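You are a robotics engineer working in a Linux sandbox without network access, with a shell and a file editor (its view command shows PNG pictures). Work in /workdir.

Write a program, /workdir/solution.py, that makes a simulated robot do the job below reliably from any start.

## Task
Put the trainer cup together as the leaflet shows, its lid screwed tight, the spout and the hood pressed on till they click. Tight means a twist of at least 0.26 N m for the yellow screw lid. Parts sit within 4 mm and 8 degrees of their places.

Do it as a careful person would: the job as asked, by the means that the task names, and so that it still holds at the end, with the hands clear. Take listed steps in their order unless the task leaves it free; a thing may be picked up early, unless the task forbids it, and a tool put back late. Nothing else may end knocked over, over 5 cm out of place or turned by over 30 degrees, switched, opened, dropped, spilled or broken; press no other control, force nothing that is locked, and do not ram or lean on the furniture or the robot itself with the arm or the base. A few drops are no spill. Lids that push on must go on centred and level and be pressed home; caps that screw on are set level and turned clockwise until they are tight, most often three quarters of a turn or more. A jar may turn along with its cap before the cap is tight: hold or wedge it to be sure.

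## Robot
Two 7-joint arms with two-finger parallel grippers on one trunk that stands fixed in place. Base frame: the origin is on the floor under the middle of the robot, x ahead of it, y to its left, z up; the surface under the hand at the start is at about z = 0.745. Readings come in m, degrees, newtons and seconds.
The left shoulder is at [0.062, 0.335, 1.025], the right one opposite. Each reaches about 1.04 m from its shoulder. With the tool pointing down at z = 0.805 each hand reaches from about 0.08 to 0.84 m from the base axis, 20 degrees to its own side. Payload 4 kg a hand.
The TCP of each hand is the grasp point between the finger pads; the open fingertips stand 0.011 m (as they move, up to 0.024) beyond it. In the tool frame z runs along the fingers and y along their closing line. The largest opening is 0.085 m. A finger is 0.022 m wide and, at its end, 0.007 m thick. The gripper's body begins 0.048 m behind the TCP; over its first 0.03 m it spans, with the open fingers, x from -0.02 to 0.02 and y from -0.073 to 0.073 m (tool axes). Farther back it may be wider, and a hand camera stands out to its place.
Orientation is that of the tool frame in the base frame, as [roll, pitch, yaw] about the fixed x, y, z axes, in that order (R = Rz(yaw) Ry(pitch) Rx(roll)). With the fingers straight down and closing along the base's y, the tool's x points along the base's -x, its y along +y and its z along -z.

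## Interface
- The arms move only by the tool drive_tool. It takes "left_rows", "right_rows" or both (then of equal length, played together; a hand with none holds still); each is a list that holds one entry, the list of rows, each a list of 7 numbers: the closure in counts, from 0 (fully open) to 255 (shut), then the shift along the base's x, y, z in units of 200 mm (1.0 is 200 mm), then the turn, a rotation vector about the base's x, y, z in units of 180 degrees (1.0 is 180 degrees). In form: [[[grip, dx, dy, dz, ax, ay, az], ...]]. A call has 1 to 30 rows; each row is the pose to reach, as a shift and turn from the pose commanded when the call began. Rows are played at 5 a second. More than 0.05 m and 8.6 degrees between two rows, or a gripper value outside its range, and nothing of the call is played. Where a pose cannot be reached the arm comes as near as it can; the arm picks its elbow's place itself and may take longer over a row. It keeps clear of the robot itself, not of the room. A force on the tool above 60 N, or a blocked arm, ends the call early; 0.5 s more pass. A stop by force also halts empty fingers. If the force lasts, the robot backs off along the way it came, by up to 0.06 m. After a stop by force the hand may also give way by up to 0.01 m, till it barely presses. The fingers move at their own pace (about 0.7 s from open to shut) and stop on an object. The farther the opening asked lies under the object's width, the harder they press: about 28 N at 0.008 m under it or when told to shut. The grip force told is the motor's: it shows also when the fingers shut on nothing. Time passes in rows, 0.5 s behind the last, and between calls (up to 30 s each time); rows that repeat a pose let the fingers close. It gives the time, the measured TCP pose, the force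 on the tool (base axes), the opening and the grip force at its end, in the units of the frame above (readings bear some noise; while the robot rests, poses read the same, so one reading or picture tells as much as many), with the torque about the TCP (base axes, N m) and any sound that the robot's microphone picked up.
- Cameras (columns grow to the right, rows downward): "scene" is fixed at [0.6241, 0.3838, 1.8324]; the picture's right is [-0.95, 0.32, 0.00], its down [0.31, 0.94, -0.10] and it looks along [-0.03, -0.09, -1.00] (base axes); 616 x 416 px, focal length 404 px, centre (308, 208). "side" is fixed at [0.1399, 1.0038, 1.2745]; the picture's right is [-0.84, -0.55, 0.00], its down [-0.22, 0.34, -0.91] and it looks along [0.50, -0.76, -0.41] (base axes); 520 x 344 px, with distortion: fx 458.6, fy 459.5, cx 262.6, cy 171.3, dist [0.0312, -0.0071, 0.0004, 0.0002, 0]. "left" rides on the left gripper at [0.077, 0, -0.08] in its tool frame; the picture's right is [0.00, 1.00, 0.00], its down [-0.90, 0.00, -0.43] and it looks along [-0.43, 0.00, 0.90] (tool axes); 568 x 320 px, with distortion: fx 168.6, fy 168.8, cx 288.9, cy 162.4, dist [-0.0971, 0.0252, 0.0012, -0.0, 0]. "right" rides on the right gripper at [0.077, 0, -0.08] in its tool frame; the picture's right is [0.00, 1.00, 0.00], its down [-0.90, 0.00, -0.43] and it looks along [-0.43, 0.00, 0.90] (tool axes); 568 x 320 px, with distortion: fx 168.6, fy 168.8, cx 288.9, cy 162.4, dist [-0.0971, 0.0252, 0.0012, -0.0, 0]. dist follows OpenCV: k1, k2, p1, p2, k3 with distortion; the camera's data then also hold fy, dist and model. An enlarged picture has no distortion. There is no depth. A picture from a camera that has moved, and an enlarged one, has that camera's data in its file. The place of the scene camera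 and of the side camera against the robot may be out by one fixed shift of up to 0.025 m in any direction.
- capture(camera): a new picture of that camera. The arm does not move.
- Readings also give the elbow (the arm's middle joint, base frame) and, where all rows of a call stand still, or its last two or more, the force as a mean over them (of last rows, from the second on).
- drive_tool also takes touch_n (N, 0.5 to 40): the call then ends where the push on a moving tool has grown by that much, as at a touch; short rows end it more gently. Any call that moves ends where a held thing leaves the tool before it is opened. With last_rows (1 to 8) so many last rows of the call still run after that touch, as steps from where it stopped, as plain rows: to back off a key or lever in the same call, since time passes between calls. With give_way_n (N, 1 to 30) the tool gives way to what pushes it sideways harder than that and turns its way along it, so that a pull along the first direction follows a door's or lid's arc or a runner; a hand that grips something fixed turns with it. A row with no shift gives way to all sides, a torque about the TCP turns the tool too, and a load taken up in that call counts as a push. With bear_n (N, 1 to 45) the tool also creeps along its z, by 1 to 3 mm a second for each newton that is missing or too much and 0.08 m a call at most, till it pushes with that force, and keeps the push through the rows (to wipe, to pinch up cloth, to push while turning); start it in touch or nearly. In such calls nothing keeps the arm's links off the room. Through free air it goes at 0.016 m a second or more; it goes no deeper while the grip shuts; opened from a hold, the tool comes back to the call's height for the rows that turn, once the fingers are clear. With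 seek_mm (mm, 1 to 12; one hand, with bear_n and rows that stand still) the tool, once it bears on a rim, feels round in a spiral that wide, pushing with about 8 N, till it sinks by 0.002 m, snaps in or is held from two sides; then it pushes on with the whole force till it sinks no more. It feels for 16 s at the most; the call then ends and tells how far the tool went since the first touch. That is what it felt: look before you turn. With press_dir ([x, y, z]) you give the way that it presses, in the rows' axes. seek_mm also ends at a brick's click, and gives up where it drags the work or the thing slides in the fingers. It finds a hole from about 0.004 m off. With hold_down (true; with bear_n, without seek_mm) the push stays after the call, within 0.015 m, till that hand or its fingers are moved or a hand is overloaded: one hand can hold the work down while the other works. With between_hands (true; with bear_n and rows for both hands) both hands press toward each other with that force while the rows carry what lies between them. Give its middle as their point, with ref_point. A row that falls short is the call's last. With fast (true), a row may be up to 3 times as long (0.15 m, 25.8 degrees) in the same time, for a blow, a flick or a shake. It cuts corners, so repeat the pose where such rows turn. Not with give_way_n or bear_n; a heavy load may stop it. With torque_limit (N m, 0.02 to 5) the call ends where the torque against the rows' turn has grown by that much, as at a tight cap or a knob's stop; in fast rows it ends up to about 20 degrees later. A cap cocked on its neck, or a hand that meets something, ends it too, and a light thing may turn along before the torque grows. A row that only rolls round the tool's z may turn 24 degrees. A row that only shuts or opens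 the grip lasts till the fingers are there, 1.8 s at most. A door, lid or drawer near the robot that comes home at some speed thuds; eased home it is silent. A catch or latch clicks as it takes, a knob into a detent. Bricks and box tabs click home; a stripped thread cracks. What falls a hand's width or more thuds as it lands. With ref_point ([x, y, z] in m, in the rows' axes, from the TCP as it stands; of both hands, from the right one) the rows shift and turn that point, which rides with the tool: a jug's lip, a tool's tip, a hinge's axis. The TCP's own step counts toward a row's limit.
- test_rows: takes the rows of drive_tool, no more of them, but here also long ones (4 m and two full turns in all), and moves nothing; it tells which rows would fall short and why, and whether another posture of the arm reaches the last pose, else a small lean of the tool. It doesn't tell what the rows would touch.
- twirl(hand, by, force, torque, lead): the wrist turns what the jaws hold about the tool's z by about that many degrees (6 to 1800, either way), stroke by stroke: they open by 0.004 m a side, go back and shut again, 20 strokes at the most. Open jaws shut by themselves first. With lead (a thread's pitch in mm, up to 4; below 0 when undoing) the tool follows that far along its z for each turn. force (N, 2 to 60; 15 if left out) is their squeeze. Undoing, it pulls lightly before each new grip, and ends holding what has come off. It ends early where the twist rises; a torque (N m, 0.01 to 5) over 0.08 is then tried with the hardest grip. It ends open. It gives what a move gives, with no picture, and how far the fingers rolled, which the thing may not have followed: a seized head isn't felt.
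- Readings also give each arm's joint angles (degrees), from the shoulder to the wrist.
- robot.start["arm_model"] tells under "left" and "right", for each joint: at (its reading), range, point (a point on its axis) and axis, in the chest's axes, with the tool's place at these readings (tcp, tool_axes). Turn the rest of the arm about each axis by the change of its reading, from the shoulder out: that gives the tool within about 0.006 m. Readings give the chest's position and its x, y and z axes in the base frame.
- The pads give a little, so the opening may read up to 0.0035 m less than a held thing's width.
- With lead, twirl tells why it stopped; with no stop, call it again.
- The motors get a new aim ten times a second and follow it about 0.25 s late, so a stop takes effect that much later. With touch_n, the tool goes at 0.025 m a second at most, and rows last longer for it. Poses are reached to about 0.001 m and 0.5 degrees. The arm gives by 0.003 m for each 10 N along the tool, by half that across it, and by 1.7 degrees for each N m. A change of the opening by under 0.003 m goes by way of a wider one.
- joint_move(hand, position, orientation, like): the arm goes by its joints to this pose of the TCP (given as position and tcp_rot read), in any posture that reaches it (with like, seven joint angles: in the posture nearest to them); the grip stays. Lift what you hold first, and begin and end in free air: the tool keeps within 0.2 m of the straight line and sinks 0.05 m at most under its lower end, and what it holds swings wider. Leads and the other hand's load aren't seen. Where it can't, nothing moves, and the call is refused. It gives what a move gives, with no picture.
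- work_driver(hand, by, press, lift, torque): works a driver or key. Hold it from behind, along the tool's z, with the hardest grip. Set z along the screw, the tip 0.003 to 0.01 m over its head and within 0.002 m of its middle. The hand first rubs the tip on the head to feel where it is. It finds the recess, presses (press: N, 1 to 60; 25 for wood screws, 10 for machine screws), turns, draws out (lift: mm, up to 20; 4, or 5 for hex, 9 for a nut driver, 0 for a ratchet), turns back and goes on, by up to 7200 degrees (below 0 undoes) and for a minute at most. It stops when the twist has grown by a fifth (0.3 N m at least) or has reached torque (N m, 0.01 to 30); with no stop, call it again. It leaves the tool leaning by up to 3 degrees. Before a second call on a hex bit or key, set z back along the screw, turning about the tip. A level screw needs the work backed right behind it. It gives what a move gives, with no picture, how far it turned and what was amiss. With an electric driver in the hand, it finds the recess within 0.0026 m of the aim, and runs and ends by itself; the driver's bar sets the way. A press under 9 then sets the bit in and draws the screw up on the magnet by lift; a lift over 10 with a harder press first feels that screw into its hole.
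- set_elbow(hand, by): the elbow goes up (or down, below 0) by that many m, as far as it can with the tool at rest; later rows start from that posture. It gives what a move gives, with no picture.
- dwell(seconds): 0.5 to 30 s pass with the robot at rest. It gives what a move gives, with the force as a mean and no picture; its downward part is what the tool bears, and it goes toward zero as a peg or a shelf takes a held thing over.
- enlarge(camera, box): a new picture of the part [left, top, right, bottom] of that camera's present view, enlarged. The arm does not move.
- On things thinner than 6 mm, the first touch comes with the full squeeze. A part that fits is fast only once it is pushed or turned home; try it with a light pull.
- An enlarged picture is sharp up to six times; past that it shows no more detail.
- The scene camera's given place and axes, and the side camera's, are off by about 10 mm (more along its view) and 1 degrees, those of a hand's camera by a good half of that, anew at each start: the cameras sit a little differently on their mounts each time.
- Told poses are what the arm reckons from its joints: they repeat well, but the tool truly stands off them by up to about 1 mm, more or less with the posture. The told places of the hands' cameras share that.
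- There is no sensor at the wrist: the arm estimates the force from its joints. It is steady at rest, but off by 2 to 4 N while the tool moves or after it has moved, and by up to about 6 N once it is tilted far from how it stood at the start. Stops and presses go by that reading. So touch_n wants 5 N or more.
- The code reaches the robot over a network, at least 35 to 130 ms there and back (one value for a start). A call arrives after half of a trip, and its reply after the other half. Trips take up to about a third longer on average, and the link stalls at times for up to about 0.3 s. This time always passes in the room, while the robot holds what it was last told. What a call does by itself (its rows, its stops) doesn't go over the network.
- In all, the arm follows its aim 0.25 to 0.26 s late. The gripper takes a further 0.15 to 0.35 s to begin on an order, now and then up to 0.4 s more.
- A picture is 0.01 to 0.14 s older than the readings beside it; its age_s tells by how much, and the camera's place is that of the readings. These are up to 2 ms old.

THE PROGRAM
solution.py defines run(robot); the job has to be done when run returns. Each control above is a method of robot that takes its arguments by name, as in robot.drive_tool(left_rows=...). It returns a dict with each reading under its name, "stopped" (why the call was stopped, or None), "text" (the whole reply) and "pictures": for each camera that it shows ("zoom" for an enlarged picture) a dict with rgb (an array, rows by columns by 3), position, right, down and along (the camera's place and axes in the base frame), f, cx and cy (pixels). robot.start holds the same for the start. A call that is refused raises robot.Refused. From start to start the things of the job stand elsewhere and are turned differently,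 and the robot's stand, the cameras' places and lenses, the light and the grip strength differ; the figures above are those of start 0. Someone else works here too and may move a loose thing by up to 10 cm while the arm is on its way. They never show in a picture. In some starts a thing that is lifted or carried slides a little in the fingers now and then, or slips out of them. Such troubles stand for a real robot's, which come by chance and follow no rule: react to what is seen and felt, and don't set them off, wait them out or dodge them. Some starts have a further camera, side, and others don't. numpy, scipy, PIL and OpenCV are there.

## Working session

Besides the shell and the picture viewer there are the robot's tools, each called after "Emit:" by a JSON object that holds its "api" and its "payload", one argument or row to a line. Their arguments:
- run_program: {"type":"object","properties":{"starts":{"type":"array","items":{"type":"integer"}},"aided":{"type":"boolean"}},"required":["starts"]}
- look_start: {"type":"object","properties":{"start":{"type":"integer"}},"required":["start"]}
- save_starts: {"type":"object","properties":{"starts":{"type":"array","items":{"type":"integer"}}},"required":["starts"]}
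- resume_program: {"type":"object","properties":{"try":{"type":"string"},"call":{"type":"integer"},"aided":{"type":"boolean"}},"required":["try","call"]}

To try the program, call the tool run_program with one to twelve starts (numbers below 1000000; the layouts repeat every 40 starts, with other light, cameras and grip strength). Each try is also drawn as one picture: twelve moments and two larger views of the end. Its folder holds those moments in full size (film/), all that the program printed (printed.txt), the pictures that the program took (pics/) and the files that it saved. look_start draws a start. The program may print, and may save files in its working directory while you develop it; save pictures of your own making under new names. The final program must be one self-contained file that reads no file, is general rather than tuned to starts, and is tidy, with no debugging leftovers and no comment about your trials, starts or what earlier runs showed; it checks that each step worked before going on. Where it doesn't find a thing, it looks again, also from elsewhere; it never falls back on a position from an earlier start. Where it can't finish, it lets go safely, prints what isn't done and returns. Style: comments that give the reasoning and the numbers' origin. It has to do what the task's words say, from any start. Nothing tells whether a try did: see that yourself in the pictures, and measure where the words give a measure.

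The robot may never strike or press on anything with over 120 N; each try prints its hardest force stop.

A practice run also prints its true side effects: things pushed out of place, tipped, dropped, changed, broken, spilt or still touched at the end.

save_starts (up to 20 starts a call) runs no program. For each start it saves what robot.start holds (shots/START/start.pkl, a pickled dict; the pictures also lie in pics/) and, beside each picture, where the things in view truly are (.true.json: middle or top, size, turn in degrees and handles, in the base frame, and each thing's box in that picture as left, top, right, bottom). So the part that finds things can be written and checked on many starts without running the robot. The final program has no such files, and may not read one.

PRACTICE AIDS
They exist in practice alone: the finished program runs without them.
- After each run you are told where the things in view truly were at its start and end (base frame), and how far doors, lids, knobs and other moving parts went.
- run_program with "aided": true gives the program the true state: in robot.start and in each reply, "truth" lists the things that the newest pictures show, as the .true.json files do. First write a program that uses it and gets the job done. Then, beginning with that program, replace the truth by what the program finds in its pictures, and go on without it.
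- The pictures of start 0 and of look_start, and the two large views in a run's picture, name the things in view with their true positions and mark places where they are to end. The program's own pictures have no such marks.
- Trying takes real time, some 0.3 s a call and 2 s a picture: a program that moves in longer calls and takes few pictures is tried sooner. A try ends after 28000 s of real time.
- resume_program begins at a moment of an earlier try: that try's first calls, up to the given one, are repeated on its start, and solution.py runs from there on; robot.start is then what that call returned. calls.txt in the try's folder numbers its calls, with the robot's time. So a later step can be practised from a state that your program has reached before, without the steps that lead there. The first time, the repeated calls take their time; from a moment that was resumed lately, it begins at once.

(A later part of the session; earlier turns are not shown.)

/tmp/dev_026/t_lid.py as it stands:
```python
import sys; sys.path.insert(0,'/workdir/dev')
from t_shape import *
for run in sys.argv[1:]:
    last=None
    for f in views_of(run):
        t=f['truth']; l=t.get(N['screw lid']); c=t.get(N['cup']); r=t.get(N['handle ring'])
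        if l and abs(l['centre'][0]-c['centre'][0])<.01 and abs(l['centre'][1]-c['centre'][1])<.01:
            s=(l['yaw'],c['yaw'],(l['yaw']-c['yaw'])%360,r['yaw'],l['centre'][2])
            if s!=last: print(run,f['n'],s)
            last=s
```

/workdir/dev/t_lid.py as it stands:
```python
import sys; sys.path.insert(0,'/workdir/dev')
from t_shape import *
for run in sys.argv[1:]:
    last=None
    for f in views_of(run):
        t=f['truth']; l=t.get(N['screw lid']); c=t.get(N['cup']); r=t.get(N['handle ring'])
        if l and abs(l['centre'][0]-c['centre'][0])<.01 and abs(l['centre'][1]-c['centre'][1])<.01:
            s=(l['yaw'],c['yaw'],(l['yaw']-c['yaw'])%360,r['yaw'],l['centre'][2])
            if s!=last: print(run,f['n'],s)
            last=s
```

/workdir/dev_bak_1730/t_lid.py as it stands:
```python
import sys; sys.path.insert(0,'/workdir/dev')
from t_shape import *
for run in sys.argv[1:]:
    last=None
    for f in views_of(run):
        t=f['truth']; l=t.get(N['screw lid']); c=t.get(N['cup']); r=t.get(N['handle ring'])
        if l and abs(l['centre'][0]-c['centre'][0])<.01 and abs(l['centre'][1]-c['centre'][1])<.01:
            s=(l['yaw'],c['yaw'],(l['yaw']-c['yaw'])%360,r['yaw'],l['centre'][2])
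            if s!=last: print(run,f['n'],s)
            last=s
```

View /workdir/runs/030_start107/film.png

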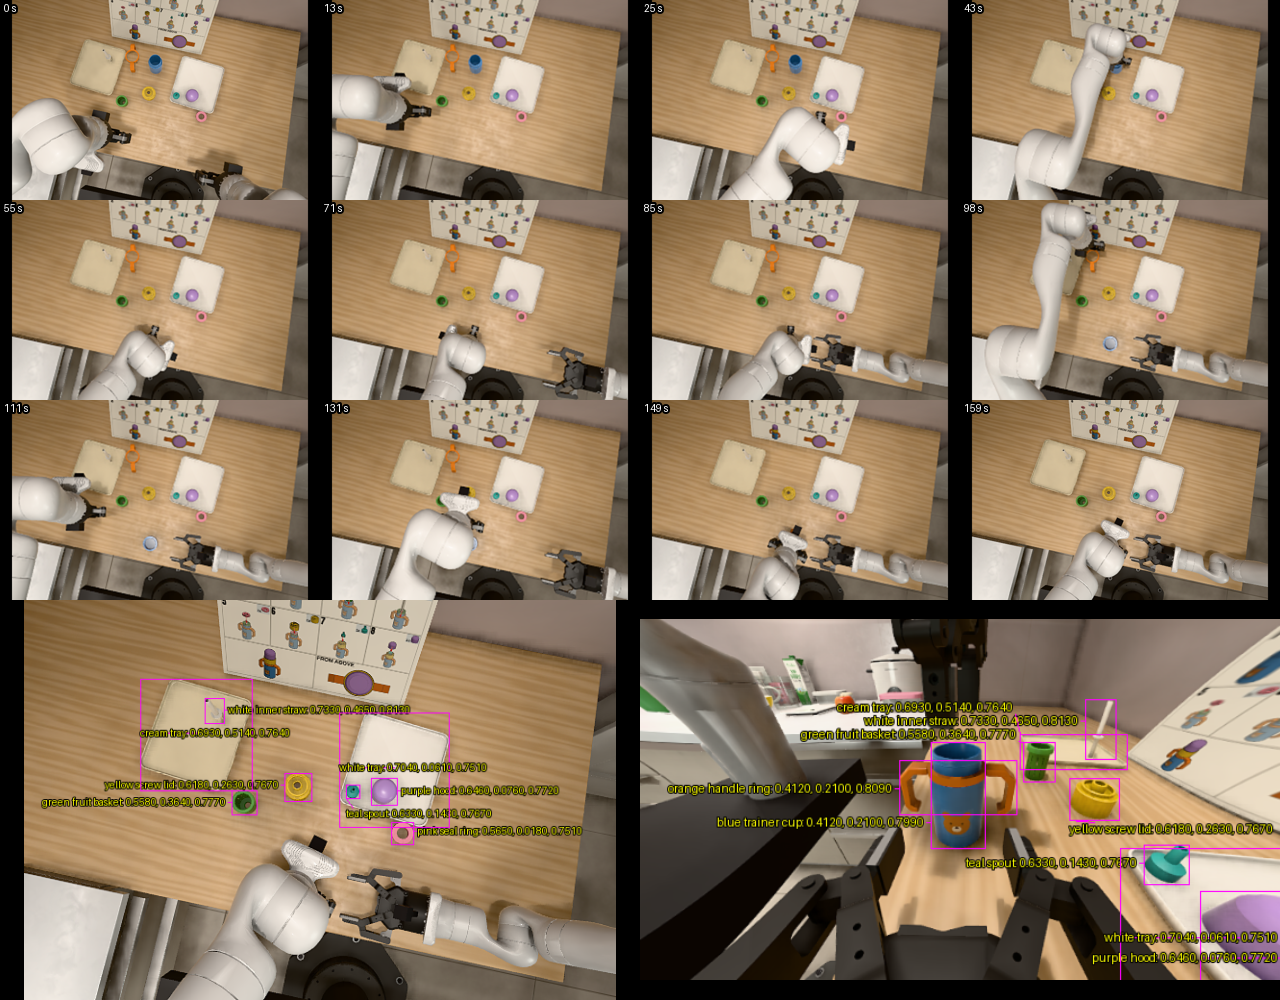

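Emit:
{"api": "run_program", "payload": {
  "starts": [103,104,105,106,107,108,109,110,111,112,113,93],
  "aided": true
}}

```text
start 103: the program ran to its end; ended at 466 s after 273 calls; force stops 0; side effects: none; picture: runs/031_start103/film.png
truly, at the start (base frame, m): blue trainer cup middle [0.57, 0.237, 0.799], turned -77.0 degrees; orange handle ring middle [0.522, 0.402, 0.775], turned -85.0 degrees; green fruit basket middle [0.509, 0.54, 0.78], turned -36.0 degrees; white inner straw middle [0.611, 0.451, 0.813], turned 92.0 degrees; pink seal ring middle [0.425, 0.148, 0.751], turned -112.0 degrees; yellow screw lid middle [0.473, 0.239, 0.767], turned -129.0 degrees; teal spout middle [0.42, -0.003, 0.763], turned 9.0 degrees; purple hood middle [0.592, -0.066, 0.768], turned 53.0 degrees; white tray middle [0.561, 0.065, 0.751], turned -90.0 degrees; cream tray middle [0.565, 0.495, 0.764], turned -88.0 degrees
truly, at the end (base frame, m): blue trainer cup middle [0.284, 0.211, 0.799], turned -3.0 degrees; orange handle ring middle [0.284, 0.211, 0.809], turned -3.0 degrees; green fruit basket middle [0.284, 0.211, 0.83], turned -62.0 degrees; white inner straw middle [0.284, 0.211, 0.817], turned 78.0 degrees; pink seal ring middle [0.284, 0.211, 0.862], turned -88.0 degrees; yellow screw lid middle [0.284, 0.211, 0.862], turned 50.0 degrees; teal spout middle [0.284, 0.211, 0.89], turned 53.0 degrees; purple hood middle [0.284, 0.211, 0.895], turned 89.0 degrees; cream tray middle [0.565, 0.495, 0.764], turned -88.0 degrees; trainer cup leaflet middle [0.795, 0.247, 0.878], turned -90.0 degrees
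The trainer cup is together.
real 1063 cpu 19

start 104: the program ran to its end; ended at 521 s after 358 calls; force stops 0; side effects: none; picture: runs/031_start104/film.png
truly, at the start (base frame, m): blue trainer cup middle [0.581, 0.417, 0.799], turned 179.0 degrees; orange handle ring middle [0.452, 0.579, 0.775], turned 142.0 degrees; green fruit basket middle [0.519, 0.267, 0.777], turned 34.0 degrees; white inner straw middle [0.604, 0.531, 0.813], turned 95.0 degrees; pink seal ring middle [0.528, 0.081, 0.755], turned -4.0 degrees; yellow screw lid middle [0.45, 0.401, 0.767], turned -59.0 degrees; teal spout middle [0.445, 0.301, 0.763], turned -51.0 degrees; purple hood middle [0.516, -0.023, 0.768], turned -96.0 degrees; white tray middle [0.561, 0.115, 0.751], turned -90.0 degrees; cream tray middle [0.556, 0.572, 0.764], turned -85.0 degrees
truly, at the end (base frame, m): blue trainer cup middle [0.283, 0.207, 0.799], turned -14.0 degrees; orange handle ring middle [0.283, 0.206, 0.809], turned 167.0 degrees; green fruit basket middle [0.283, 0.206, 0.83], turned 28.0 degrees; white inner straw middle [0.283, 0.206, 0.817], turned 59.0 degrees; pink seal ring middle [0.283, 0.206, 0.862], turned 7.0 degrees; yellow screw lid middle [0.283, 0.207, 0.862], turned 86.0 degrees; teal spout middle [0.283, 0.207, 0.89], turned -46.0 degrees; purple hood middle [0.283, 0.207, 0.895], turned -56.0 degrees; cream tray middle [0.556, 0.572, 0.764], turned -85.0 degrees; trainer cup leaflet middle [0.797, 0.333, 0.878], turned -89.0 degrees; white tray middle [0.561, 0.115, 0.751], turned -90.0 degrees
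The trainer cup is together.
real 1429 cpu 19

start 105: the program ran to its end; ended at 508 s after 333 calls; force stops 0; side effects: none; picture: runs/031_start105/film.png
truly, at the start (base frame, m): blue trainer cup middle [0.672, 0.261, 0.799], turned 71.0 degrees; orange handle ring middle [0.537, 0.256, 0.773], turned -78.0 degrees; green fruit basket middle [0.573, 0.476, 0.78], turned 166.0 degrees; white inner straw middle [0.69, 0.4, 0.813], turned 87.0 degrees; pink seal ring middle [0.757, -0.128, 0.751], turned -30.0 degrees; yellow screw lid middle [0.629, 0.063, 0.771], turned 106.0 degrees; teal spout middle [0.586, -0.047, 0.767], turned 90.0 degrees; purple hood middle [0.644, -0.112, 0.768], turned -42.0 degrees; cream tray middle [0.647, 0.447, 0.764], turned -93.0 degrees; white tray middle [0.661, 0.015, 0.751], turned -90.0 degrees; trainer cup leaflet middle [0.886, 0.196, 0.878], turned -89.0 degrees
truly, at the end (base frame, m): blue trainer cup middle [0.384, 0.211, 0.799], turned -13.0 degrees; orange handle ring middle [0.385, 0.211, 0.809], turned -13.0 degrees; green fruit basket middle [0.385, 0.211, 0.83], turned 136.0 degrees; white inner straw middle [0.385, 0.211, 0.817], turned 68.0 degrees; pink seal ring middle [0.385, 0.211, 0.862], turned 10.0 degrees; yellow screw lid middle [0.384, 0.211, 0.862], turned -74.0 degrees; teal spout middle [0.384, 0.211, 0.89], turned 125.0 degrees; purple hood middle [0.384, 0.211, 0.895], turned -4.0 degrees; cream tray middle [0.647, 0.447, 0.764], turned -93.0 degrees
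The trainer cup is together.
real 1264 cpu 20

start 106: the program ran to its end; ended at 551 s after 350 calls; force stops 0; side effects: none; picture: runs/031_start106/film.png
truly, at the start (base frame, m): blue trainer cup middle [0.54, 0.208, 0.799], turned -44.0 degrees; orange handle ring middle [0.493, 0.469, 0.775], turned -18.0 degrees; green fruit basket middle [0.608, 0.299, 0.777], turned -82.0 degrees; white inner straw middle [0.632, 0.402, 0.813], turned 90.0 degrees; pink seal ring middle [0.529, 0.081, 0.755], turned 110.0 degrees; yellow screw lid middle [0.466, -0.035, 0.767], turned -165.0 degrees; teal spout middle [0.462, 0.04, 0.763], turned 42.0 degrees; purple hood middle [0.645, 0.052, 0.772], turned -61.0 degrees; white tray middle [0.611, 0.015, 0.751], turned -90.0 degrees; cream tray middle [0.587, 0.447, 0.764], turned -90.0 degrees
truly, at the end (base frame, m): blue trainer cup middle [0.317, 0.235, 0.799], turned -18.0 degrees; orange handle ring middle [0.318, 0.234, 0.809], turned -17.0 degrees; green fruit basket middle [0.317, 0.236, 0.83], turned -100.0 degrees; white inner straw middle [0.316, 0.236, 0.817], turned 47.0 degrees; pink seal ring middle [0.317, 0.236, 0.862], turned 121.0 degrees; yellow screw lid middle [0.317, 0.235, 0.862], turned 26.0 degrees; teal spout middle [0.317, 0.235, 0.89], turned 76.0 degrees; purple hood middle [0.317, 0.235, 0.895], turned -35.0 degrees; cream tray middle [0.587, 0.447, 0.764], turned -90.0 degrees
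While putting on the seal ring: the left hand was stopped in row 2 (left hand): the held thing left the tool; the commanded pose is now the measured one.
The trainer cup is together.
real 1327 cpu 20

start 107: the program ran to its end; ended at 431 s after 283 calls; force stops 0; side effects: none; picture: runs/031_start107/film.png
truly, at the start (base frame, m): blue trainer cup middle [0.743, 0.259, 0.799], turned 89.0 degrees; orange handle ring middle [0.758, 0.365, 0.773], turned 12.0 degrees; green fruit basket middle [0.558, 0.364, 0.777], turned 157.0 degrees; white inner straw middle [0.733, 0.465, 0.813], turned 85.0 degrees; pink seal ring middle [0.565, 0.018, 0.751], turned -178.0 degrees; yellow screw lid middle [0.618, 0.263, 0.767], turned -143.0 degrees; teal spout middle [0.633, 0.143, 0.767], turned -21.0 degrees; purple hood middle [0.646, 0.076, 0.772], turned -111.0 degrees
truly, at the end (base frame, m): blue trainer cup middle [0.41, 0.209, 0.799], turned -7.0 degrees; orange handle ring middle [0.409, 0.21, 0.809], turned -7.0 degrees; green fruit basket middle [0.411, 0.209, 0.83], turned 147.0 degrees; white inner straw middle [0.411, 0.209, 0.817], turned 66.0 degrees; pink seal ring middle [0.411, 0.209, 0.862], turned 177.0 degrees; yellow screw lid middle [0.41, 0.209, 0.862], turned 27.0 degrees; teal spout middle [0.41, 0.209, 0.89], turned -3.0 degrees; purple hood middle [0.41, 0.209, 0.895], turned -87.0 degrees; cream tray middle [0.693, 0.514, 0.764], turned -95.0 degrees
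The trainer cup is together.
real 932 cpu 20

start 108: the program ran to its end; ended at 478 s after 289 calls; force stops 0; side effects: none; picture: runs/031_start108/film.png
truly, at the start (base frame, m): blue trainer cup middle [0.632, 0.408, 0.799], turned 175.0 degrees; orange handle ring middle [0.455, 0.625, 0.777], turned -91.0 degrees; green fruit basket middle [0.396, 0.472, 0.777], turned -66.0 degrees; white inner straw middle [0.546, 0.534, 0.813], turned 84.0 degrees; pink seal ring middle [0.606, 0.259, 0.751], turned -159.0 degrees; yellow screw lid middle [0.479, 0.14, 0.771], turned 63.0 degrees; teal spout middle [0.504, 0.047, 0.767], turned -37.0 degrees; purple hood middle [0.493, 0.387, 0.768], turned 8.0 degrees; white tray middle [0.556, 0.117, 0.751], turned -89.0 degrees; cream tray middle [0.505, 0.583, 0.764], turned -96.0 degrees
truly, at the end (base frame, m): blue trainer cup middle [0.277, 0.212, 0.799], turned 0.0 degrees; orange handle ring middle [0.29, 0.242, 0.764], turned 179.0 degrees; green fruit basket middle [0.396, 0.472, 0.777], turned -66.0 degrees; white inner straw middle [0.546, 0.534, 0.813], turned 84.0 degrees; pink seal ring middle [0.606, 0.259, 0.751], turned -159.0 degrees; yellow screw lid middle [0.479, 0.14, 0.771], turned 63.0 degrees; teal spout middle [0.504, 0.047, 0.767], turned -37.0 degrees; purple hood middle [0.493, 0.387, 0.768], turned 8.0 degrees; white tray middle [0.556, 0.117, 0.751], turned -89.0 degrees
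While putting on the handle ring: the left hand was stopped in row 20 (left hand): the held thing left the tool; the commanded pose is now the measured one.
While putting on the handle ring: the handle ring is nowhere to be seen.
While putting on the handle ring: the handle ring is nowhere to be seen.
While putting on the handle ring: the handle ring is nowhere to be seen.
While putting on the handle ring: the handle ring is nowhere to be seen.
Not done: putting on the handle ring, putting on the fruit basket, putting on the straw, putting on the seal ring, putting on the screw lid, tightening the lid, putting on the spout, putting on the hood
real 612 cpu 37

start 109: the program ran to its end; ended at 462 s after 300 calls; force stops 0; side effects: none; picture: runs/031_start109/film.png
truly, at the start (base frame, m): blue trainer cup middle [0.62, 0.43, 0.799], turned -15.0 degrees; orange handle ring middle [0.521, 0.572, 0.775], turned 159.0 degrees; green fruit basket middle [0.578, 0.734, 0.777], turned 78.0 degrees; white inner straw middle [0.656, 0.55, 0.813], turned 90.0 degrees; pink seal ring middle [0.649, 0.332, 0.751], turned -51.0 degrees; yellow screw lid middle [0.626, 0.112, 0.771], turned 166.0 degrees; teal spout middle [0.486, 0.202, 0.763], turned -104.0 degrees; purple hood middle [0.499, 0.431, 0.768], turned 14.0 degrees; white tray middle [0.611, 0.165, 0.751], turned -90.0 degrees; cream tray middle [0.611, 0.595, 0.764], turned -90.0 degrees
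truly, at the end (base frame, m): blue trainer cup middle [0.288, 0.212, 0.799], turned -12.0 degrees; orange handle ring middle [0.288, 0.212, 0.809], turned 168.0 degrees; green fruit basket middle [0.289, 0.212, 0.83], turned 20.0 degrees; white inner straw middle [0.288, 0.212, 0.817], turned 54.0 degrees; pink seal ring middle [0.289, 0.212, 0.862], turned -37.0 degrees; yellow screw lid middle [0.288, 0.212, 0.862], turned -16.0 degrees; teal spout middle [0.288, 0.212, 0.89], turned -86.0 degrees; purple hood middle [0.288, 0.212, 0.895], turned 2.0 degrees; cream tray middle [0.611, 0.595, 0.764], turned -90.0 degrees; white tray middle [0.611, 0.165, 0.751], turned -90.0 degrees; trainer cup leaflet middle [0.847, 0.293, 0.878], turned -88.0 degrees
While putting on the fruit basket: the left hand was stopped in row 18 (left hand): the held thing left the tool; the commanded pose is now the measured one.
The trainer cup is together.
real 1140 cpu 20

start 110: the program ran to its end; ended at 513 s after 319 calls; force stops 0; side effects: none; picture: runs/031_start110/film.png
truly, at the start (base frame, m): blue trainer cup middle [0.567, 0.324, 0.799], turned -120.0 degrees; orange handle ring middle [0.645, 0.682, 0.775], turned 87.0 degrees; green fruit basket middle [0.517, 0.433, 0.777], turned 145.0 degrees; white inner straw middle [0.654, 0.565, 0.813], turned 90.0 degrees; pink seal ring middle [0.748, 0.192, 0.756], turned -152.0 degrees; yellow screw lid middle [0.607, 0.227, 0.771], turned 7.0 degrees; teal spout middle [0.798, 0.116, 0.763], turned 161.0 degrees; purple hood middle [0.52, 0.102, 0.768], turned 54.0 degrees; cream tray middle [0.609, 0.61, 0.764], turned -90.0 degrees
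truly, at the end (base frame, m): blue trainer cup middle [0.363, 0.211, 0.799], turned -12.0 degrees; orange handle ring middle [0.363, 0.211, 0.809], turned -11.0 degrees; green fruit basket middle [0.363, 0.211, 0.83], turned 121.0 degrees; white inner straw middle [0.363, 0.211, 0.817], turned 57.0 degrees; pink seal ring middle [0.363, 0.21, 0.862], turned -143.0 degrees; yellow screw lid middle [0.363, 0.211, 0.862], turned 175.0 degrees; teal spout middle [0.363, 0.211, 0.89], turned 177.0 degrees; purple hood middle [0.363, 0.211, 0.895], turned 80.0 degrees; cream tray middle [0.609, 0.61, 0.764], turned -90.0 degrees; white tray middle [0.661, 0.165, 0.751], turned -90.0 degrees
The trainer cup is together.
real 1160 cpu 20

start 111: the program ran to its end; ended at 165 s after 92 calls; force stops 0; side effects: trainer on the floor; picture: runs/031_start111/film.png
truly, at the start (base frame, m): blue trainer cup middle [0.599, 0.177, 0.799], turned 170.0 degrees; orange handle ring middle [0.522, 0.474, 0.775], turned 24.0 degrees; green fruit basket middle [0.685, 0.587, 0.777], turned -179.0 degrees; white inner straw middle [0.692, 0.384, 0.813], turned 83.0 degrees; pink seal ring middle [0.558, -0.125, 0.751], turned -69.0 degrees; yellow screw lid middle [0.631, 0.054, 0.771], turned 174.0 degrees; teal spout middle [0.801, -0.066, 0.763], turned 61.0 degrees; purple hood middle [0.692, -0.036, 0.772], turned 45.0 degrees; cream tray middle [0.652, 0.434, 0.764], turned -97.0 degrees
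truly, at the end (base frame, m): blue trainer cup middle [0.331, 0.029, 0.029], turned -68.0 degrees; orange handle ring middle [0.522, 0.474, 0.775], turned 24.0 degrees; green fruit basket middle [0.685, 0.587, 0.777], turned -179.0 degrees; white inner straw middle [0.692, 0.384, 0.813], turned 83.0 degrees; pink seal ring middle [0.558, -0.125, 0.751], turned -69.0 degrees; yellow screw lid middle [0.631, 0.054, 0.771], turned 174.0 degrees; teal spout middle [0.801, -0.066, 0.763], turned 61.0 degrees; purple hood middle [0.692, -0.036, 0.772], turned 45.0 degrees; cream tray middle [0.652, 0.434, 0.764], turned -97.0 degrees; white tray middle [0.661, 0.015, 0.751], turned -90.0 degrees
While standing the cup: the left hand was stopped in row 8 (left hand): the held thing left the tool; the commanded pose is now the measured one.
While standing the cup: the cup is not where it was put.
While standing the cup: the cup is not where it was put.
While standing the cup: the cup is not where it was put.
While standing the cup: the cup is not where it was put.
Not done: standing the cup, putting on the handle ring, putting on the fruit basket, putting on the straw, putting on the seal ring, putting on the screw lid, tightening the lid, putting on the spout, putting on the hood
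real 184 cpu 8

start 112: the program ran to its end; ended at 674 s after 366 calls; force stops 0; side effects: none; picture: runs/031_start112/film.png
truly, at the start (base frame, m): blue trainer cup middle [0.584, 0.267, 0.799], turned 91.0 degrees; orange handle ring middle [0.415, 0.401, 0.775], turned -161.0 degrees; green fruit basket middle [0.577, 0.631, 0.777], turned -10.0 degrees; white inner straw middle [0.606, 0.45, 0.813], turned 90.0 degrees; pink seal ring middle [0.594, 0.04, 0.755], turned 142.0 degrees; yellow screw lid middle [0.469, 0.247, 0.767], turned -179.0 degrees; teal spout middle [0.513, 0.319, 0.763], turned -57.0 degrees; purple hood middle [0.568, -0.058, 0.768], turned -156.0 degrees; white tray middle [0.554, 0.077, 0.751], turned -84.0 degrees; cream tray middle [0.561, 0.495, 0.764], turned -90.0 degrees
truly, at the end (base frame, m): blue trainer cup middle [0.286, 0.213, 0.799], turned -16.0 degrees; orange handle ring middle [0.286, 0.213, 0.809], turned 164.0 degrees; green fruit basket middle [0.286, 0.212, 0.83], turned -48.0 degrees; white inner straw middle [0.285, 0.212, 0.817], turned 51.0 degrees; pink seal ring middle [0.286, 0.212, 0.862], turned 165.0 degrees; yellow screw lid middle [0.286, 0.213, 0.862], turned -14.0 degrees; teal spout middle [0.286, 0.213, 0.89], turned -55.0 degrees; purple hood middle [0.572, -0.058, 0.768], turned -12.0 degrees; white tray middle [0.554, 0.077, 0.751], turned -84.0 degrees; cream tray middle [0.561, 0.495, 0.764], turned -90.0 degrees
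While putting on the hood: the hood or the cup is not where it should be.
While putting on the hood: the hood or the cup is not where it should be.
While putting on the hood: the hood or the cup is not where it should be.
While putting on the hood: the hood or the cup is not where it should be.
While putting on the hood: the hood or the cup is not where it should be.
Not done: putting on the hood
real 1489 cpu 71

start 113: the program ran to its end; ended at 446 s after 306 calls; force stops 0; side effects: none; picture: runs/031_start113/film.png
truly, at the start (base frame, m): blue trainer cup middle [0.568, 0.265, 0.799], turned 10.0 degrees; orange handle ring middle [0.512, 0.606, 0.775], turned 149.0 degrees; green fruit basket middle [0.551, 0.366, 0.777], turned 52.0 degrees; white inner straw middle [0.683, 0.515, 0.813], turned 81.0 degrees; pink seal ring middle [0.577, 0.16, 0.755], turned 66.0 degrees; yellow screw lid middle [0.506, 0.059, 0.767], turned 110.0 degrees; teal spout middle [0.639, 0.152, 0.767], turned -80.0 degrees; purple hood middle [0.79, 0.029, 0.768], turned 75.0 degrees
truly, at the end (base frame, m): blue trainer cup middle [0.353, 0.205, 0.799], turned -13.0 degrees; orange handle ring middle [0.354, 0.205, 0.809], turned 167.0 degrees; green fruit basket middle [0.353, 0.204, 0.83], turned 35.0 degrees; white inner straw middle [0.352, 0.204, 0.817], turned 52.0 degrees; pink seal ring middle [0.353, 0.204, 0.862], turned -10.0 degrees; yellow screw lid middle [0.353, 0.205, 0.862], turned -62.0 degrees; teal spout middle [0.353, 0.205, 0.89], turned -68.0 degrees; purple hood middle [0.353, 0.205, 0.895], turned 99.0 degrees; cream tray middle [0.645, 0.567, 0.764], turned -99.0 degrees; white tray middle [0.656, 0.11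, 0.751], turned -93.0 degrees
The trainer cup is together.
real 1137 cpu 18

start 93: the program ran to its end; ended at 488 s after 290 calls; force stops 0; side effects: none; picture: runs/031_start93/film.png
truly, at the start (base frame, m): blue trainer cup middle [0.558, 0.266, 0.799], turned -128.0 degrees; orange handle ring middle [0.471, 0.488, 0.775], turned 15.0 degrees; green fruit basket middle [0.452, 0.236, 0.777], turned -5.0 degrees; white inner straw middle [0.604, 0.434, 0.813], turned 99.0 degrees; pink seal ring middle [0.426, -0.061, 0.754], turned -35.0 degrees; yellow screw lid middle [0.505, -0.018, 0.771], turned 90.0 degrees; teal spout middle [0.645, 0.227, 0.763], turned -112.0 degrees; purple hood middle [0.536, -0.126, 0.768], turned 167.0 degrees; cream tray middle [0.553, 0.471, 0.764], turned -81.0 degrees; white tray middle [0.555, 0.027, 0.751], turned -90.0 degrees; trainer cup leaflet middle [0.792, 0.231, 0.878], turned -90.0 degrees
truly, at the end (base frame, m): blue trainer cup middle [0.282, 0.211, 0.799], turned -7.0 degrees; orange handle ring middle [0.282, 0.211, 0.809], turned -7.0 degrees; green fruit basket middle [0.283, 0.211, 0.83], turned 5.0 degrees; white inner straw middle [0.282, 0.212, 0.817], turned 83.0 degrees; pink seal ring middle [0.283, 0.211, 0.862], turned -54.0 degrees; yellow screw lid middle [0.282, 0.211, 0.862], turned -66.0 degrees; teal spout middle [0.282, 0.211, 0.89], turned -103.0 degrees; purple hood middle [0.282, 0.211, 0.895], turned -147.0 degrees; cream tray middle [0.553, 0.471, 0.764], turned -81.0 degrees; trainer cup leaflet middle [0.792, 0.231, 0.878], turned -90.0 degrees
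The trainer cup is together.
real 1054 cpu 19
```

```bash
cd /workdir; for s in 106 108 109 111; do echo == $s; grep -v "cam \[" runs/031_start$s/trace.txt | cut -c1-200 | grep -B7 -A3 -m1 "left the tool"; done
```

```text
== 106
 188.7 #126    . drive l 11  [530.9  78.4 867.5] o61.9 g0 F [-0.2  0.4  0.2] q [ 15  41 -23  84  19  57  56]   
 189.9 #127    . drive l 3  [531.1  77.3 790.1] o61.9 g0 F [-0.4  1.9  2.4] q [ 17  48 -20  88  22  47  53]   
 191.5 #128    . drive l 5 {'touch_n': 6} [531.   78.2 777.1] o61.9 g0 F [-0.7  0.3  0. ] q [ 17  49 -20  88  22  45  53]   
 191.5 #128    > close_on seal ring
 191.5 #129     FIT 31 ri0.65
 191.5 #129           seal ring [531.1  79.4 749.4] lean 0.8 err[0.2 1.4 0.4] tilt 0.8/0 
 193.6 #130     . drive l 2  [531.   77.9 779. ] o46.8 g27 F [-2.   1.4  3.7] q [ 17  49 -20  88  22  45  53]   
 194.8 #131     . drive l 2  [530.8  78.2 792.4] o36.0 g0 F [-0.4  1.5  0.9] q [ 16  48 -20  88  22  47  54]  stopped in row 2 (left hand): the held thing left the tool; the commanded pose is now the 
 194.8 #131    !  close_on Trouble('the left hand was stopped in row 2 (left hand): the held thing left the tool; the commanded pose is now the measured one')
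 194.8 #131   !  pick Trouble('the left hand was stopped in row 2 (left hand): the held thing left the tool; the commanded pose is now the measured one')
 194.8 #131  !  join Trouble('the left hand was stopped in row 2 (left hand): the held thing left the tool; the commanded pose is now the measured one')
== 108
 100.1 #52     > close_on handle ring
 100.1 #53      FIT 11 ri0.91
 100.1 #53            handle ring [454.8 624.4 750. ] lean 0.5 err[-0.4 -0.8  1.2] tilt 0.5/0 yaw 89.4/-91.0 
 102.2 #54      . drive l 2  [454.3 625.8 816.2] o58.7 g43 F [-0.3 -1.7  3.9] q [-30  40  11  96 -10  45 -11]   
 103.1 #55      . drive l 2  [453.5 624.7 835. ] o58.7 g42 F [-0.2 -0.2 -0.6] q [-30  38  11  95  -9  47 -11]   
 103.1 #55     < close_on True
 103.1 #55    > offer handle ring [0. 0. 0.]
 107.8 #56     . drive l 20  [278.3 211.6 892. ] o53.2 g0 F [ 0.9 -0.9 -0.1] q [  7   8 -23 133   4  40   1]  stopped in row 20 (left hand): the held thing left the tool; the commanded pose is now the
 107.8 #56    !  offer Trouble('the left hand was stopped in row 20 (left hand): the held thing left the tool; the commanded pose is now the measured one')
 107.8 #56   !  join Trouble('the left hand was stopped in row 20 (left hand): the held thing left the tool; the commanded pose is now the measured one')
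 107.8 #56   > recover
== 109
 119.1 #69     > close_on fruit basket
 119.1 #70      FIT 17 ba0.98
 119.1 #70            fruit basket [578.  733.6 746. ] lean 0.4 err[-0.1 -0.4  0.5] tilt 0.4/0 
 120.8 #71      . drive l 2  [579.2 734.5 821.4] o47.5 g31 F [ 0.5  0.7 -1.1] q [-27  61  29  52 -27  72  14]   
 121.8 #72      . drive l 2  [578.9 734.1 841.8] o47.5 g30 F [ 0.8  0.5 -1.5] q [-27  60  30  51 -26  75  13]   
 121.8 #72     < close_on True
 121.8 #72    > offer fruit basket [0. 0. 0.]
 125.9 #73     . drive l 22  [322.8 266.2 925.2] o37.5 g0 F [ 0.8  0.6 -0.7] q [ 34   4  22 128  -2  47 -15]  stopped in row 18 (left hand): the held thing left the tool; the commanded pose is now the
 125.9 #73    !  offer Trouble('the left hand was stopped in row 18 (left hand): the held thing left the tool; the commanded pose is now the measured one')
 125.9 #73   !  join Trouble('the left hand was stopped in row 18 (left hand): the held thing left the tool; the commanded pose is now the measured one')
 125.9 #73   > recover
== 111
  41.1 #20            cup [600.7 177.1 747.8] lean 0.4 err[ 1.9 -0.3  2.8] tilt 0.4/0 yaw 0.0/170.0 
  42.8 #21      . drive l 2  [601.8 175.4 862. ] o48.0 g34 F [0.5 1.2 1. ] q [14 44 -4 76  3 61 -3]   
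  43.8 #22      . drive l 2  [601.7 175.  882.7] o48.0 g34 F [ 1.4  0.5 -1.3] q [14 43 -4 74  3 63 -3]   
  43.8 #22     < close_on True
  43.8 #22    > choose_site
  43.8 #22    < choose_site [384. 210. 745.]
  43.8 #22    > stand cup [384. 210. 745.]
  45.9 #23     . drive l 10  [410.  205.7 890.7] o38.4 g0 F [-0.1 -1.  -0.8] q [ 18  20  -2 114   0  45 -18]  stopped in row 8 (left hand): the held thing left the tool; the commanded pose is now the 
  45.9 #23    !  stand Trouble('the left hand was stopped in row 8 (left hand): the held thing left the tool; the commanded pose is now the measured one')
  45.9 #23   !  place_cup Trouble('the left hand was stopped in row 8 (left hand): the held thing left the tool; the commanded pose is now the measured one')
  45.9 #23   > recover
```

View /workdir/runs/031_start108/film.png

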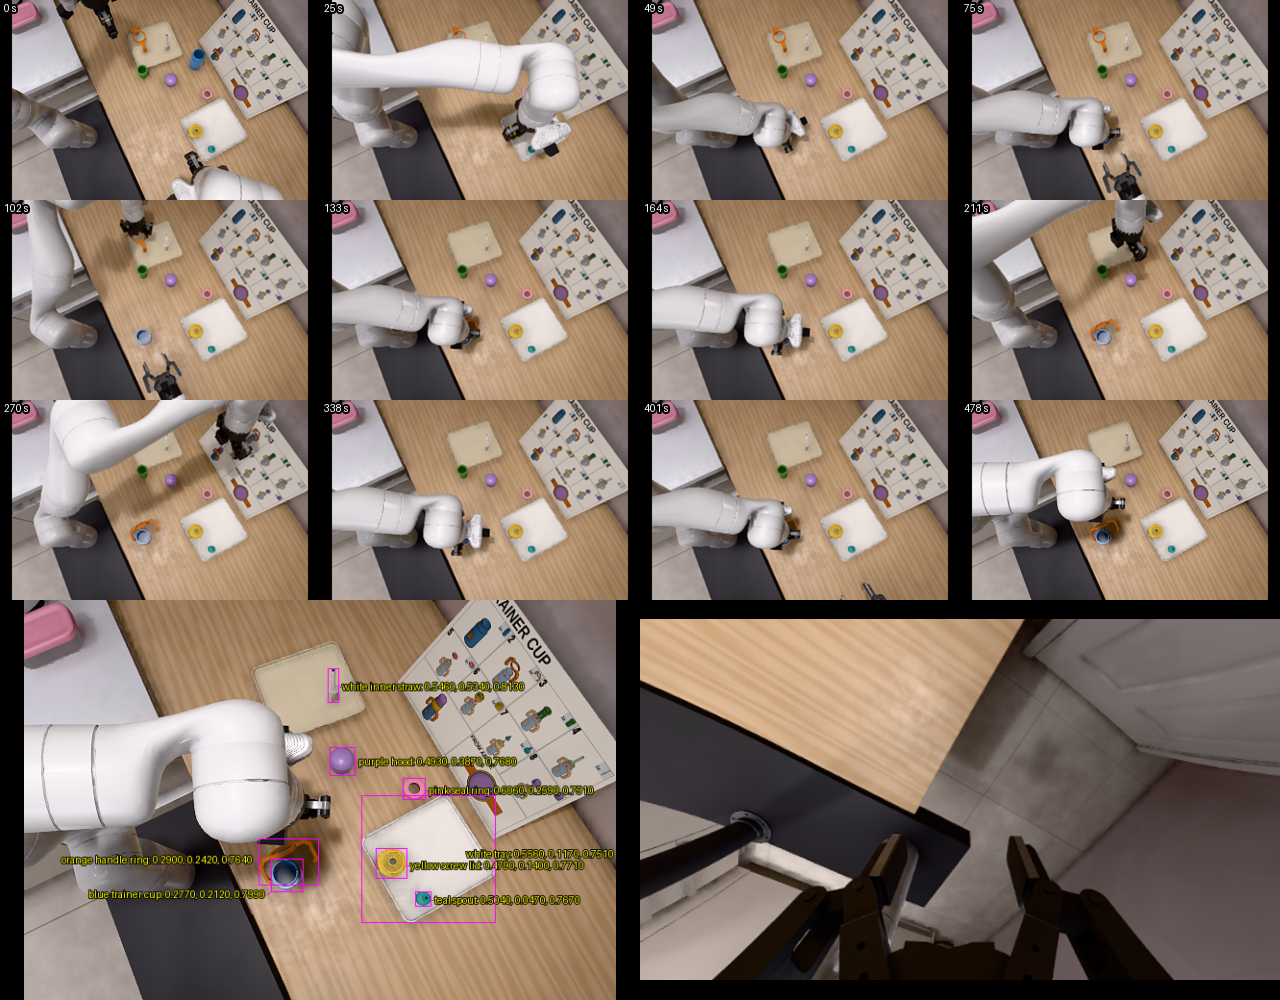

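View /workdir/runs/031_start111/film.png

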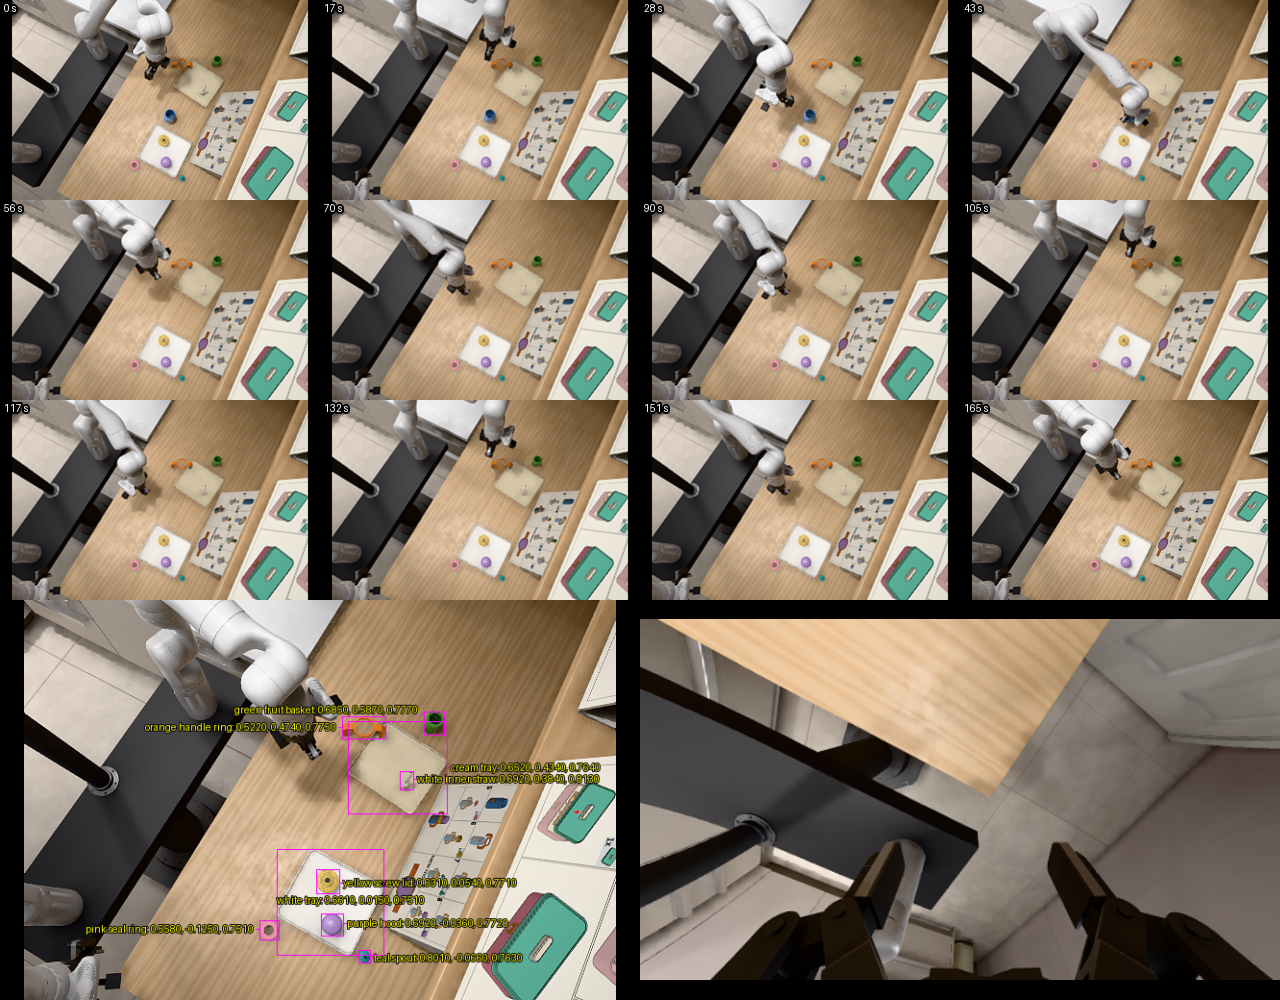

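```bash
cd /workdir && grep -v "cam \[" runs/031_start112/trace.txt | cut -c1-200 | awk '/> join hood/{p=1} p' | grep -v "locate" | head -60
```

```text
 360.0 #250  > join hood
 360.0 #250   > pick hood
 360.0 #250    > plan_grip hood
 360.0 #250    < plan_grip [568. -58. 781.] b-38 t0
 360.0 #250    > park_right
 363.4 #251     . drive r 11  [ 399.2  -51.2 1000.5] o68.1 g0 F [ 2.   3.7 -2.6] q [-19  40 -20 127 100 -69 -17] el [ 31. -42. 135.]  
 370.9 #252     . joint r 0  [ 319.8 -349.7  999.9] o68.1 g0 F [0.1 2.2 0.9] q [ -7  -3  -2 119   0  64  35] el [  4. -33. 144.]  
 375.3 #253    . drive l 16  [567.7 -58.  870.6] o68.1 g0 F [-0.2  0.7  0. ] q [ 30  55 -18  53  16  74  -8]   
 375.3 #255    FIT 47 ho0.98
 375.3 #255          hood [568.2 -58.1 744.2] lean 0.2 err[ 0.2 -0.  -0.8] tilt 0.2/0 
 375.3 #255    > plan_grip hood
 375.3 #255    < plan_grip [568. -58. 781.] b-38 t0
 376.7 #256    . drive l 3  [568.7 -58.6 819.5] o68.1 g0 F [ 0.6 -1.   2.2] q [ 30  58 -18  56  16  68  -8]   
 379.2 #257    . drive l 10 {'touch_n': 6} [568.7 -58.9 781. ] o68.1 g0 F [ 0.8 -0.8  1.1] q [ 30  61 -17  58  17  63  -8]   
 379.2 #257    > close_on hood
 379.2 #258     FIT 48 ho0.85
 379.2 #258           hood [567.9 -57.8 744.9] lean 0.2 err[-0.1  0.3 -0.1] tilt 0.2/0 
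 380.9 #259     . drive l 2  [568.7 -58.9 781. ] o53.6 g36 F [ 1.2 -0.7  0.8] q [ 30  61 -17  58  17  63  -8]   
 381.9 #260     . drive l 2  [568.6 -58.5 800.6] o53.6 g35 F [-0.1  0.1 -0.8] q [ 30  60 -17  57  16  65  -8]   
 381.9 #260    < close_on True
 381.9 #260   > offer hood [0. 0. 0.]
 386.3 #261    . drive l 19  [288.5 212.7 964.3] o53.6 g35 F [-0.2 -0.2 -0.1] q [ 13   0 -14 123   0  57 -26]   
 393.8 #262    . joint r 0  [ 400.3  -49.6 1000.3] o68.1 g0 F [ 1.   0.9 -2.6] q [-17  40 -18 126  99 -70 -17] el [ 31. -41. 135.]  
 397.2 #263    . drive r 14  [285.7 109.  826.1] o68.1 g0 F [ 1.7  3.1 -1.7] q [ 11  75 -23 134  58 -71  35] el [ 46. -26. 113.]  
 397.2 #265    FIT 49 ho0.33 ho0.81 cu0.73 13.8s
 397.2 #265          hood [287.9 213.2 930.9] lean 0.8 err[0.2 0.1 1.9] tilt 0.8/0 held [ 0.5 -0.  14.6] [0.5 0.4]
 397.2 #265          cup [286.  213.5 745. ] lean 0.0 err[-0.   0.5  0. ] tilt 0.0/0 yaw -16.3/-16.0 
 397.2 #265   !  offer Trouble('the hood or the cup is not where it should be')
 397.2 #265  !  join Trouble('the hood or the cup is not where it should be')
 397.2 #265  > recover
 397.2 #265   > withdraw
 411.3 #266    . drive l 3  [288.4 212.6 984.5] o53.6 g35 F [ 1.3 -1.5 -0.8] q [ 12  -2 -14 121  -1  61 -26]   
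 412.3 #267    . drive l 2  [ 288.3  213.2 1039.8] o53.6 g35 F [-0.9 -0.9  0.4] q [ 12  -6 -13 113  -2  73 -25]   
 414.4 #268    . joint l 0  [ 479.9  400.9 1039.6] o53.6 g35 F [-1.7  0.2 -0.7] q [-10  17   0  88   0  76   0]   
 414.4 #268   > park_right
 417.2 #269    . drive r 11  [ 399.8  -51.  1000.1] o68.1 g0 F [ 0.8  1.1 -1.3] q [-18  40 -18 126 100 -70 -17] el [ 31. -42. 135.]  
 424.9 #270    . joint r 0  [ 319.8 -349.8 1000. ] o68.1 g0 F [-3.2  0.   0.2] q [-13  -3  -8 118   0  64  35] el [  4. -33. 145.]  
 424.9 #270  > join hood
 424.9 #270   > offer hood [0. 0. 0.]
 428.2 #271    . drive l 14  [288.2 212.6 964.6] o53.6 g35 F [ 0.2 -0.2  0.7] q [ 12   0 -15 124   0  57 -27]   
 435.8 #272    . joint r 0  [ 400.4  -50.1 1000.4] o68.1 g0 F [ 1.7  1.2 -0.1] q [-17  40 -17 126  99 -71 -17] el [ 31. -41. 135.]  
 439.2 #273    . drive r 14  [285.1 109.  825.9] o68.1 g0 F [ 2.1  0.4 -2. ] q [ 12  75 -23 134  58 -72  35] el [ 46. -26. 114.]  
 439.2 #275    FIT 50 ho0.35 ho0.80 cu0.76 11.0s
 439.2 #275          hood [287.8 213.5 931.2] lean 1.5 err[1.2 0.1 2.2] tilt 1.5/0 held [ 0.8  0.  14.3] [1.1 0.8]
 439.2 #275          cup [286.1 213.4 745. ] lean 0.0 err[0.1 0.4 0. ] tilt 0.0/0 yaw -16.3/-16.0 
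 439.2 #275   !  offer Trouble('the hood or the cup is not where it should be')
 439.2 #275  !  join Trouble('the hood or the cup is not where it should be')
 439.2 #275  > recover
 451.2 #276   . drive l 3  [287.6 212.9 985.4] o53.6 g35 F [ 0.1 -1.4  1.2] q [ 12  -2 -15 121   0  62 -26]   
 451.2 #276   > stand hood [567.9 -57.8 745.1]
 455.6 #277    . drive l 19  [569.8 -58.6 806.4] o53.6 g34 F [-1.4 -0.3  0.4] q [ 32  59 -12  57  12  66 -44]   
 458.1 #278    . drive l 10 {'touch_n': 6} [570.  -58.7 778.3] o53.6 g33 F [-0.2  0.4  1.5] q [ 32  61 -12  58  12  62 -44]  stopped in row 10 (left hand): the force on the tool changed by as much as 
 459.5 #279    . drive l 2  [570.  -58.7 778.3] o68.3 g0 F [-0.4  0.3  1.3] q [ 32  61 -12  58  12  62 -44]   
 459.5 #279   > withdraw
 460.6 #280    . drive l 3  [569.8 -58.3 798.9] o68.3 g0 F [-1.5  0.6  0.6] q [ 32  59 -12  57  11  64 -44]   
 462.4 #281    . drive l 6  [ 562.8  -52.9 1040.3] o68.3 g0 F [-0.8 -1.1 -0.3] q [ 34  50 -12  30   9 100 -40]   
 465.7 #282    . joint l 0  [ 479.9  400.3 1040.1] o68.3 g0 F [-0.5 -0.2  1.8] q [-10  17   0  88   0  76   0]   
 465.7 #282   > park_right
 468.5 #283    . drive r 11  [399.8 -50.7 999.4] o68.1 g0 F [ 1.3  2.6 -0.1] q [-18  40 -19 126 100 -70 -17] el [ 31. -42. 135.]  
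 476.0 #284    . joint r 0  [ 320.4 -350.3 1000.5] o68.1 g0 F [-1.1  0.1  1. ] q [-13  -3  -8 118   0  64  35] el [  4. -33. 145.]  
```

```bash
cd /workdir && for s in 103 104 105 106 107 109 110 112 113 93; do echo -n "$s g$(grep -A3 '> tighten' runs/031_start$s/trace.txt | grep -o ' g[0-9]*' | head -1; grep -A8 '> tighten' runs/031_start$s/trace.txt | grep -o ' g[0-9]*' | tail -1) "; grep " tq " runs/031_start$s/trace.txt | sed 's/.*tq \[ *\(-*[0-9]*\)\..*/\1/' | tr '\n' ' '; grep -c "> tighten" runs/031_start$s/trace.txt | tr '\n' ' '; python3 dev/t_lid.py 031_start$s 2>/dev/null | awk '{print}' | python3 -c "
import sys,re
L=[eval(l[l.index('('):]) for l in sys.stdin]
L=[l for l in L if l[4]<0.8695]
print('total',360+(L[0][2]-L[-1][2])%360,'cup',L[0][1],L[-1][1])"; done
```

```text
103 g g37 -3 3 -3 -11 11 22 58 42 1 total 553.0 cup -2.0 -3.0
104 g g21 19 3 8 15 35 30 26 50 49 52 53 56 39 35 21 72 57 50 41 27 60 57 49 1 total 554.0 cup -2.0 -14.0
105 g g26 15 4 8 -5 27 33 27 9 54 39 22 44 47 36 33 25 77 62 1 total 554.0 cup -1.0 -13.0
106 g g28 15 4 -3 -2 22 34 36 29 44 66 61 56 39 15 70 1 total 552.0 cup 1.0 -18.0
107 g g39 -1 -6 -6 -2 14 33 25 9 55 50 1 total 552.0 cup -1.0 -7.0
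109 g g34 -2 -6 10 -11 21 41 47 41 50 47 1 total 552.0 cup 1.0 -12.0
110 g g27 9 7 5 6 15 47 44 22 40 63 50 59 1 total 552.0 cup -1.0 -12.0
112 g g40 2 4 2 5 25 47 60 41 50 104 1 total 554.0 cup -3.0 -16.0
113 g g21 -17 -13 -11 -14 2 14 10 5 9 36 14 7 11 11 47 1 total 551.0 cup 0.0 -13.0
93 g g27 -17 -8 -9 -0 17 31 40 1 total 550.0 cup -2.0 -7.0
```

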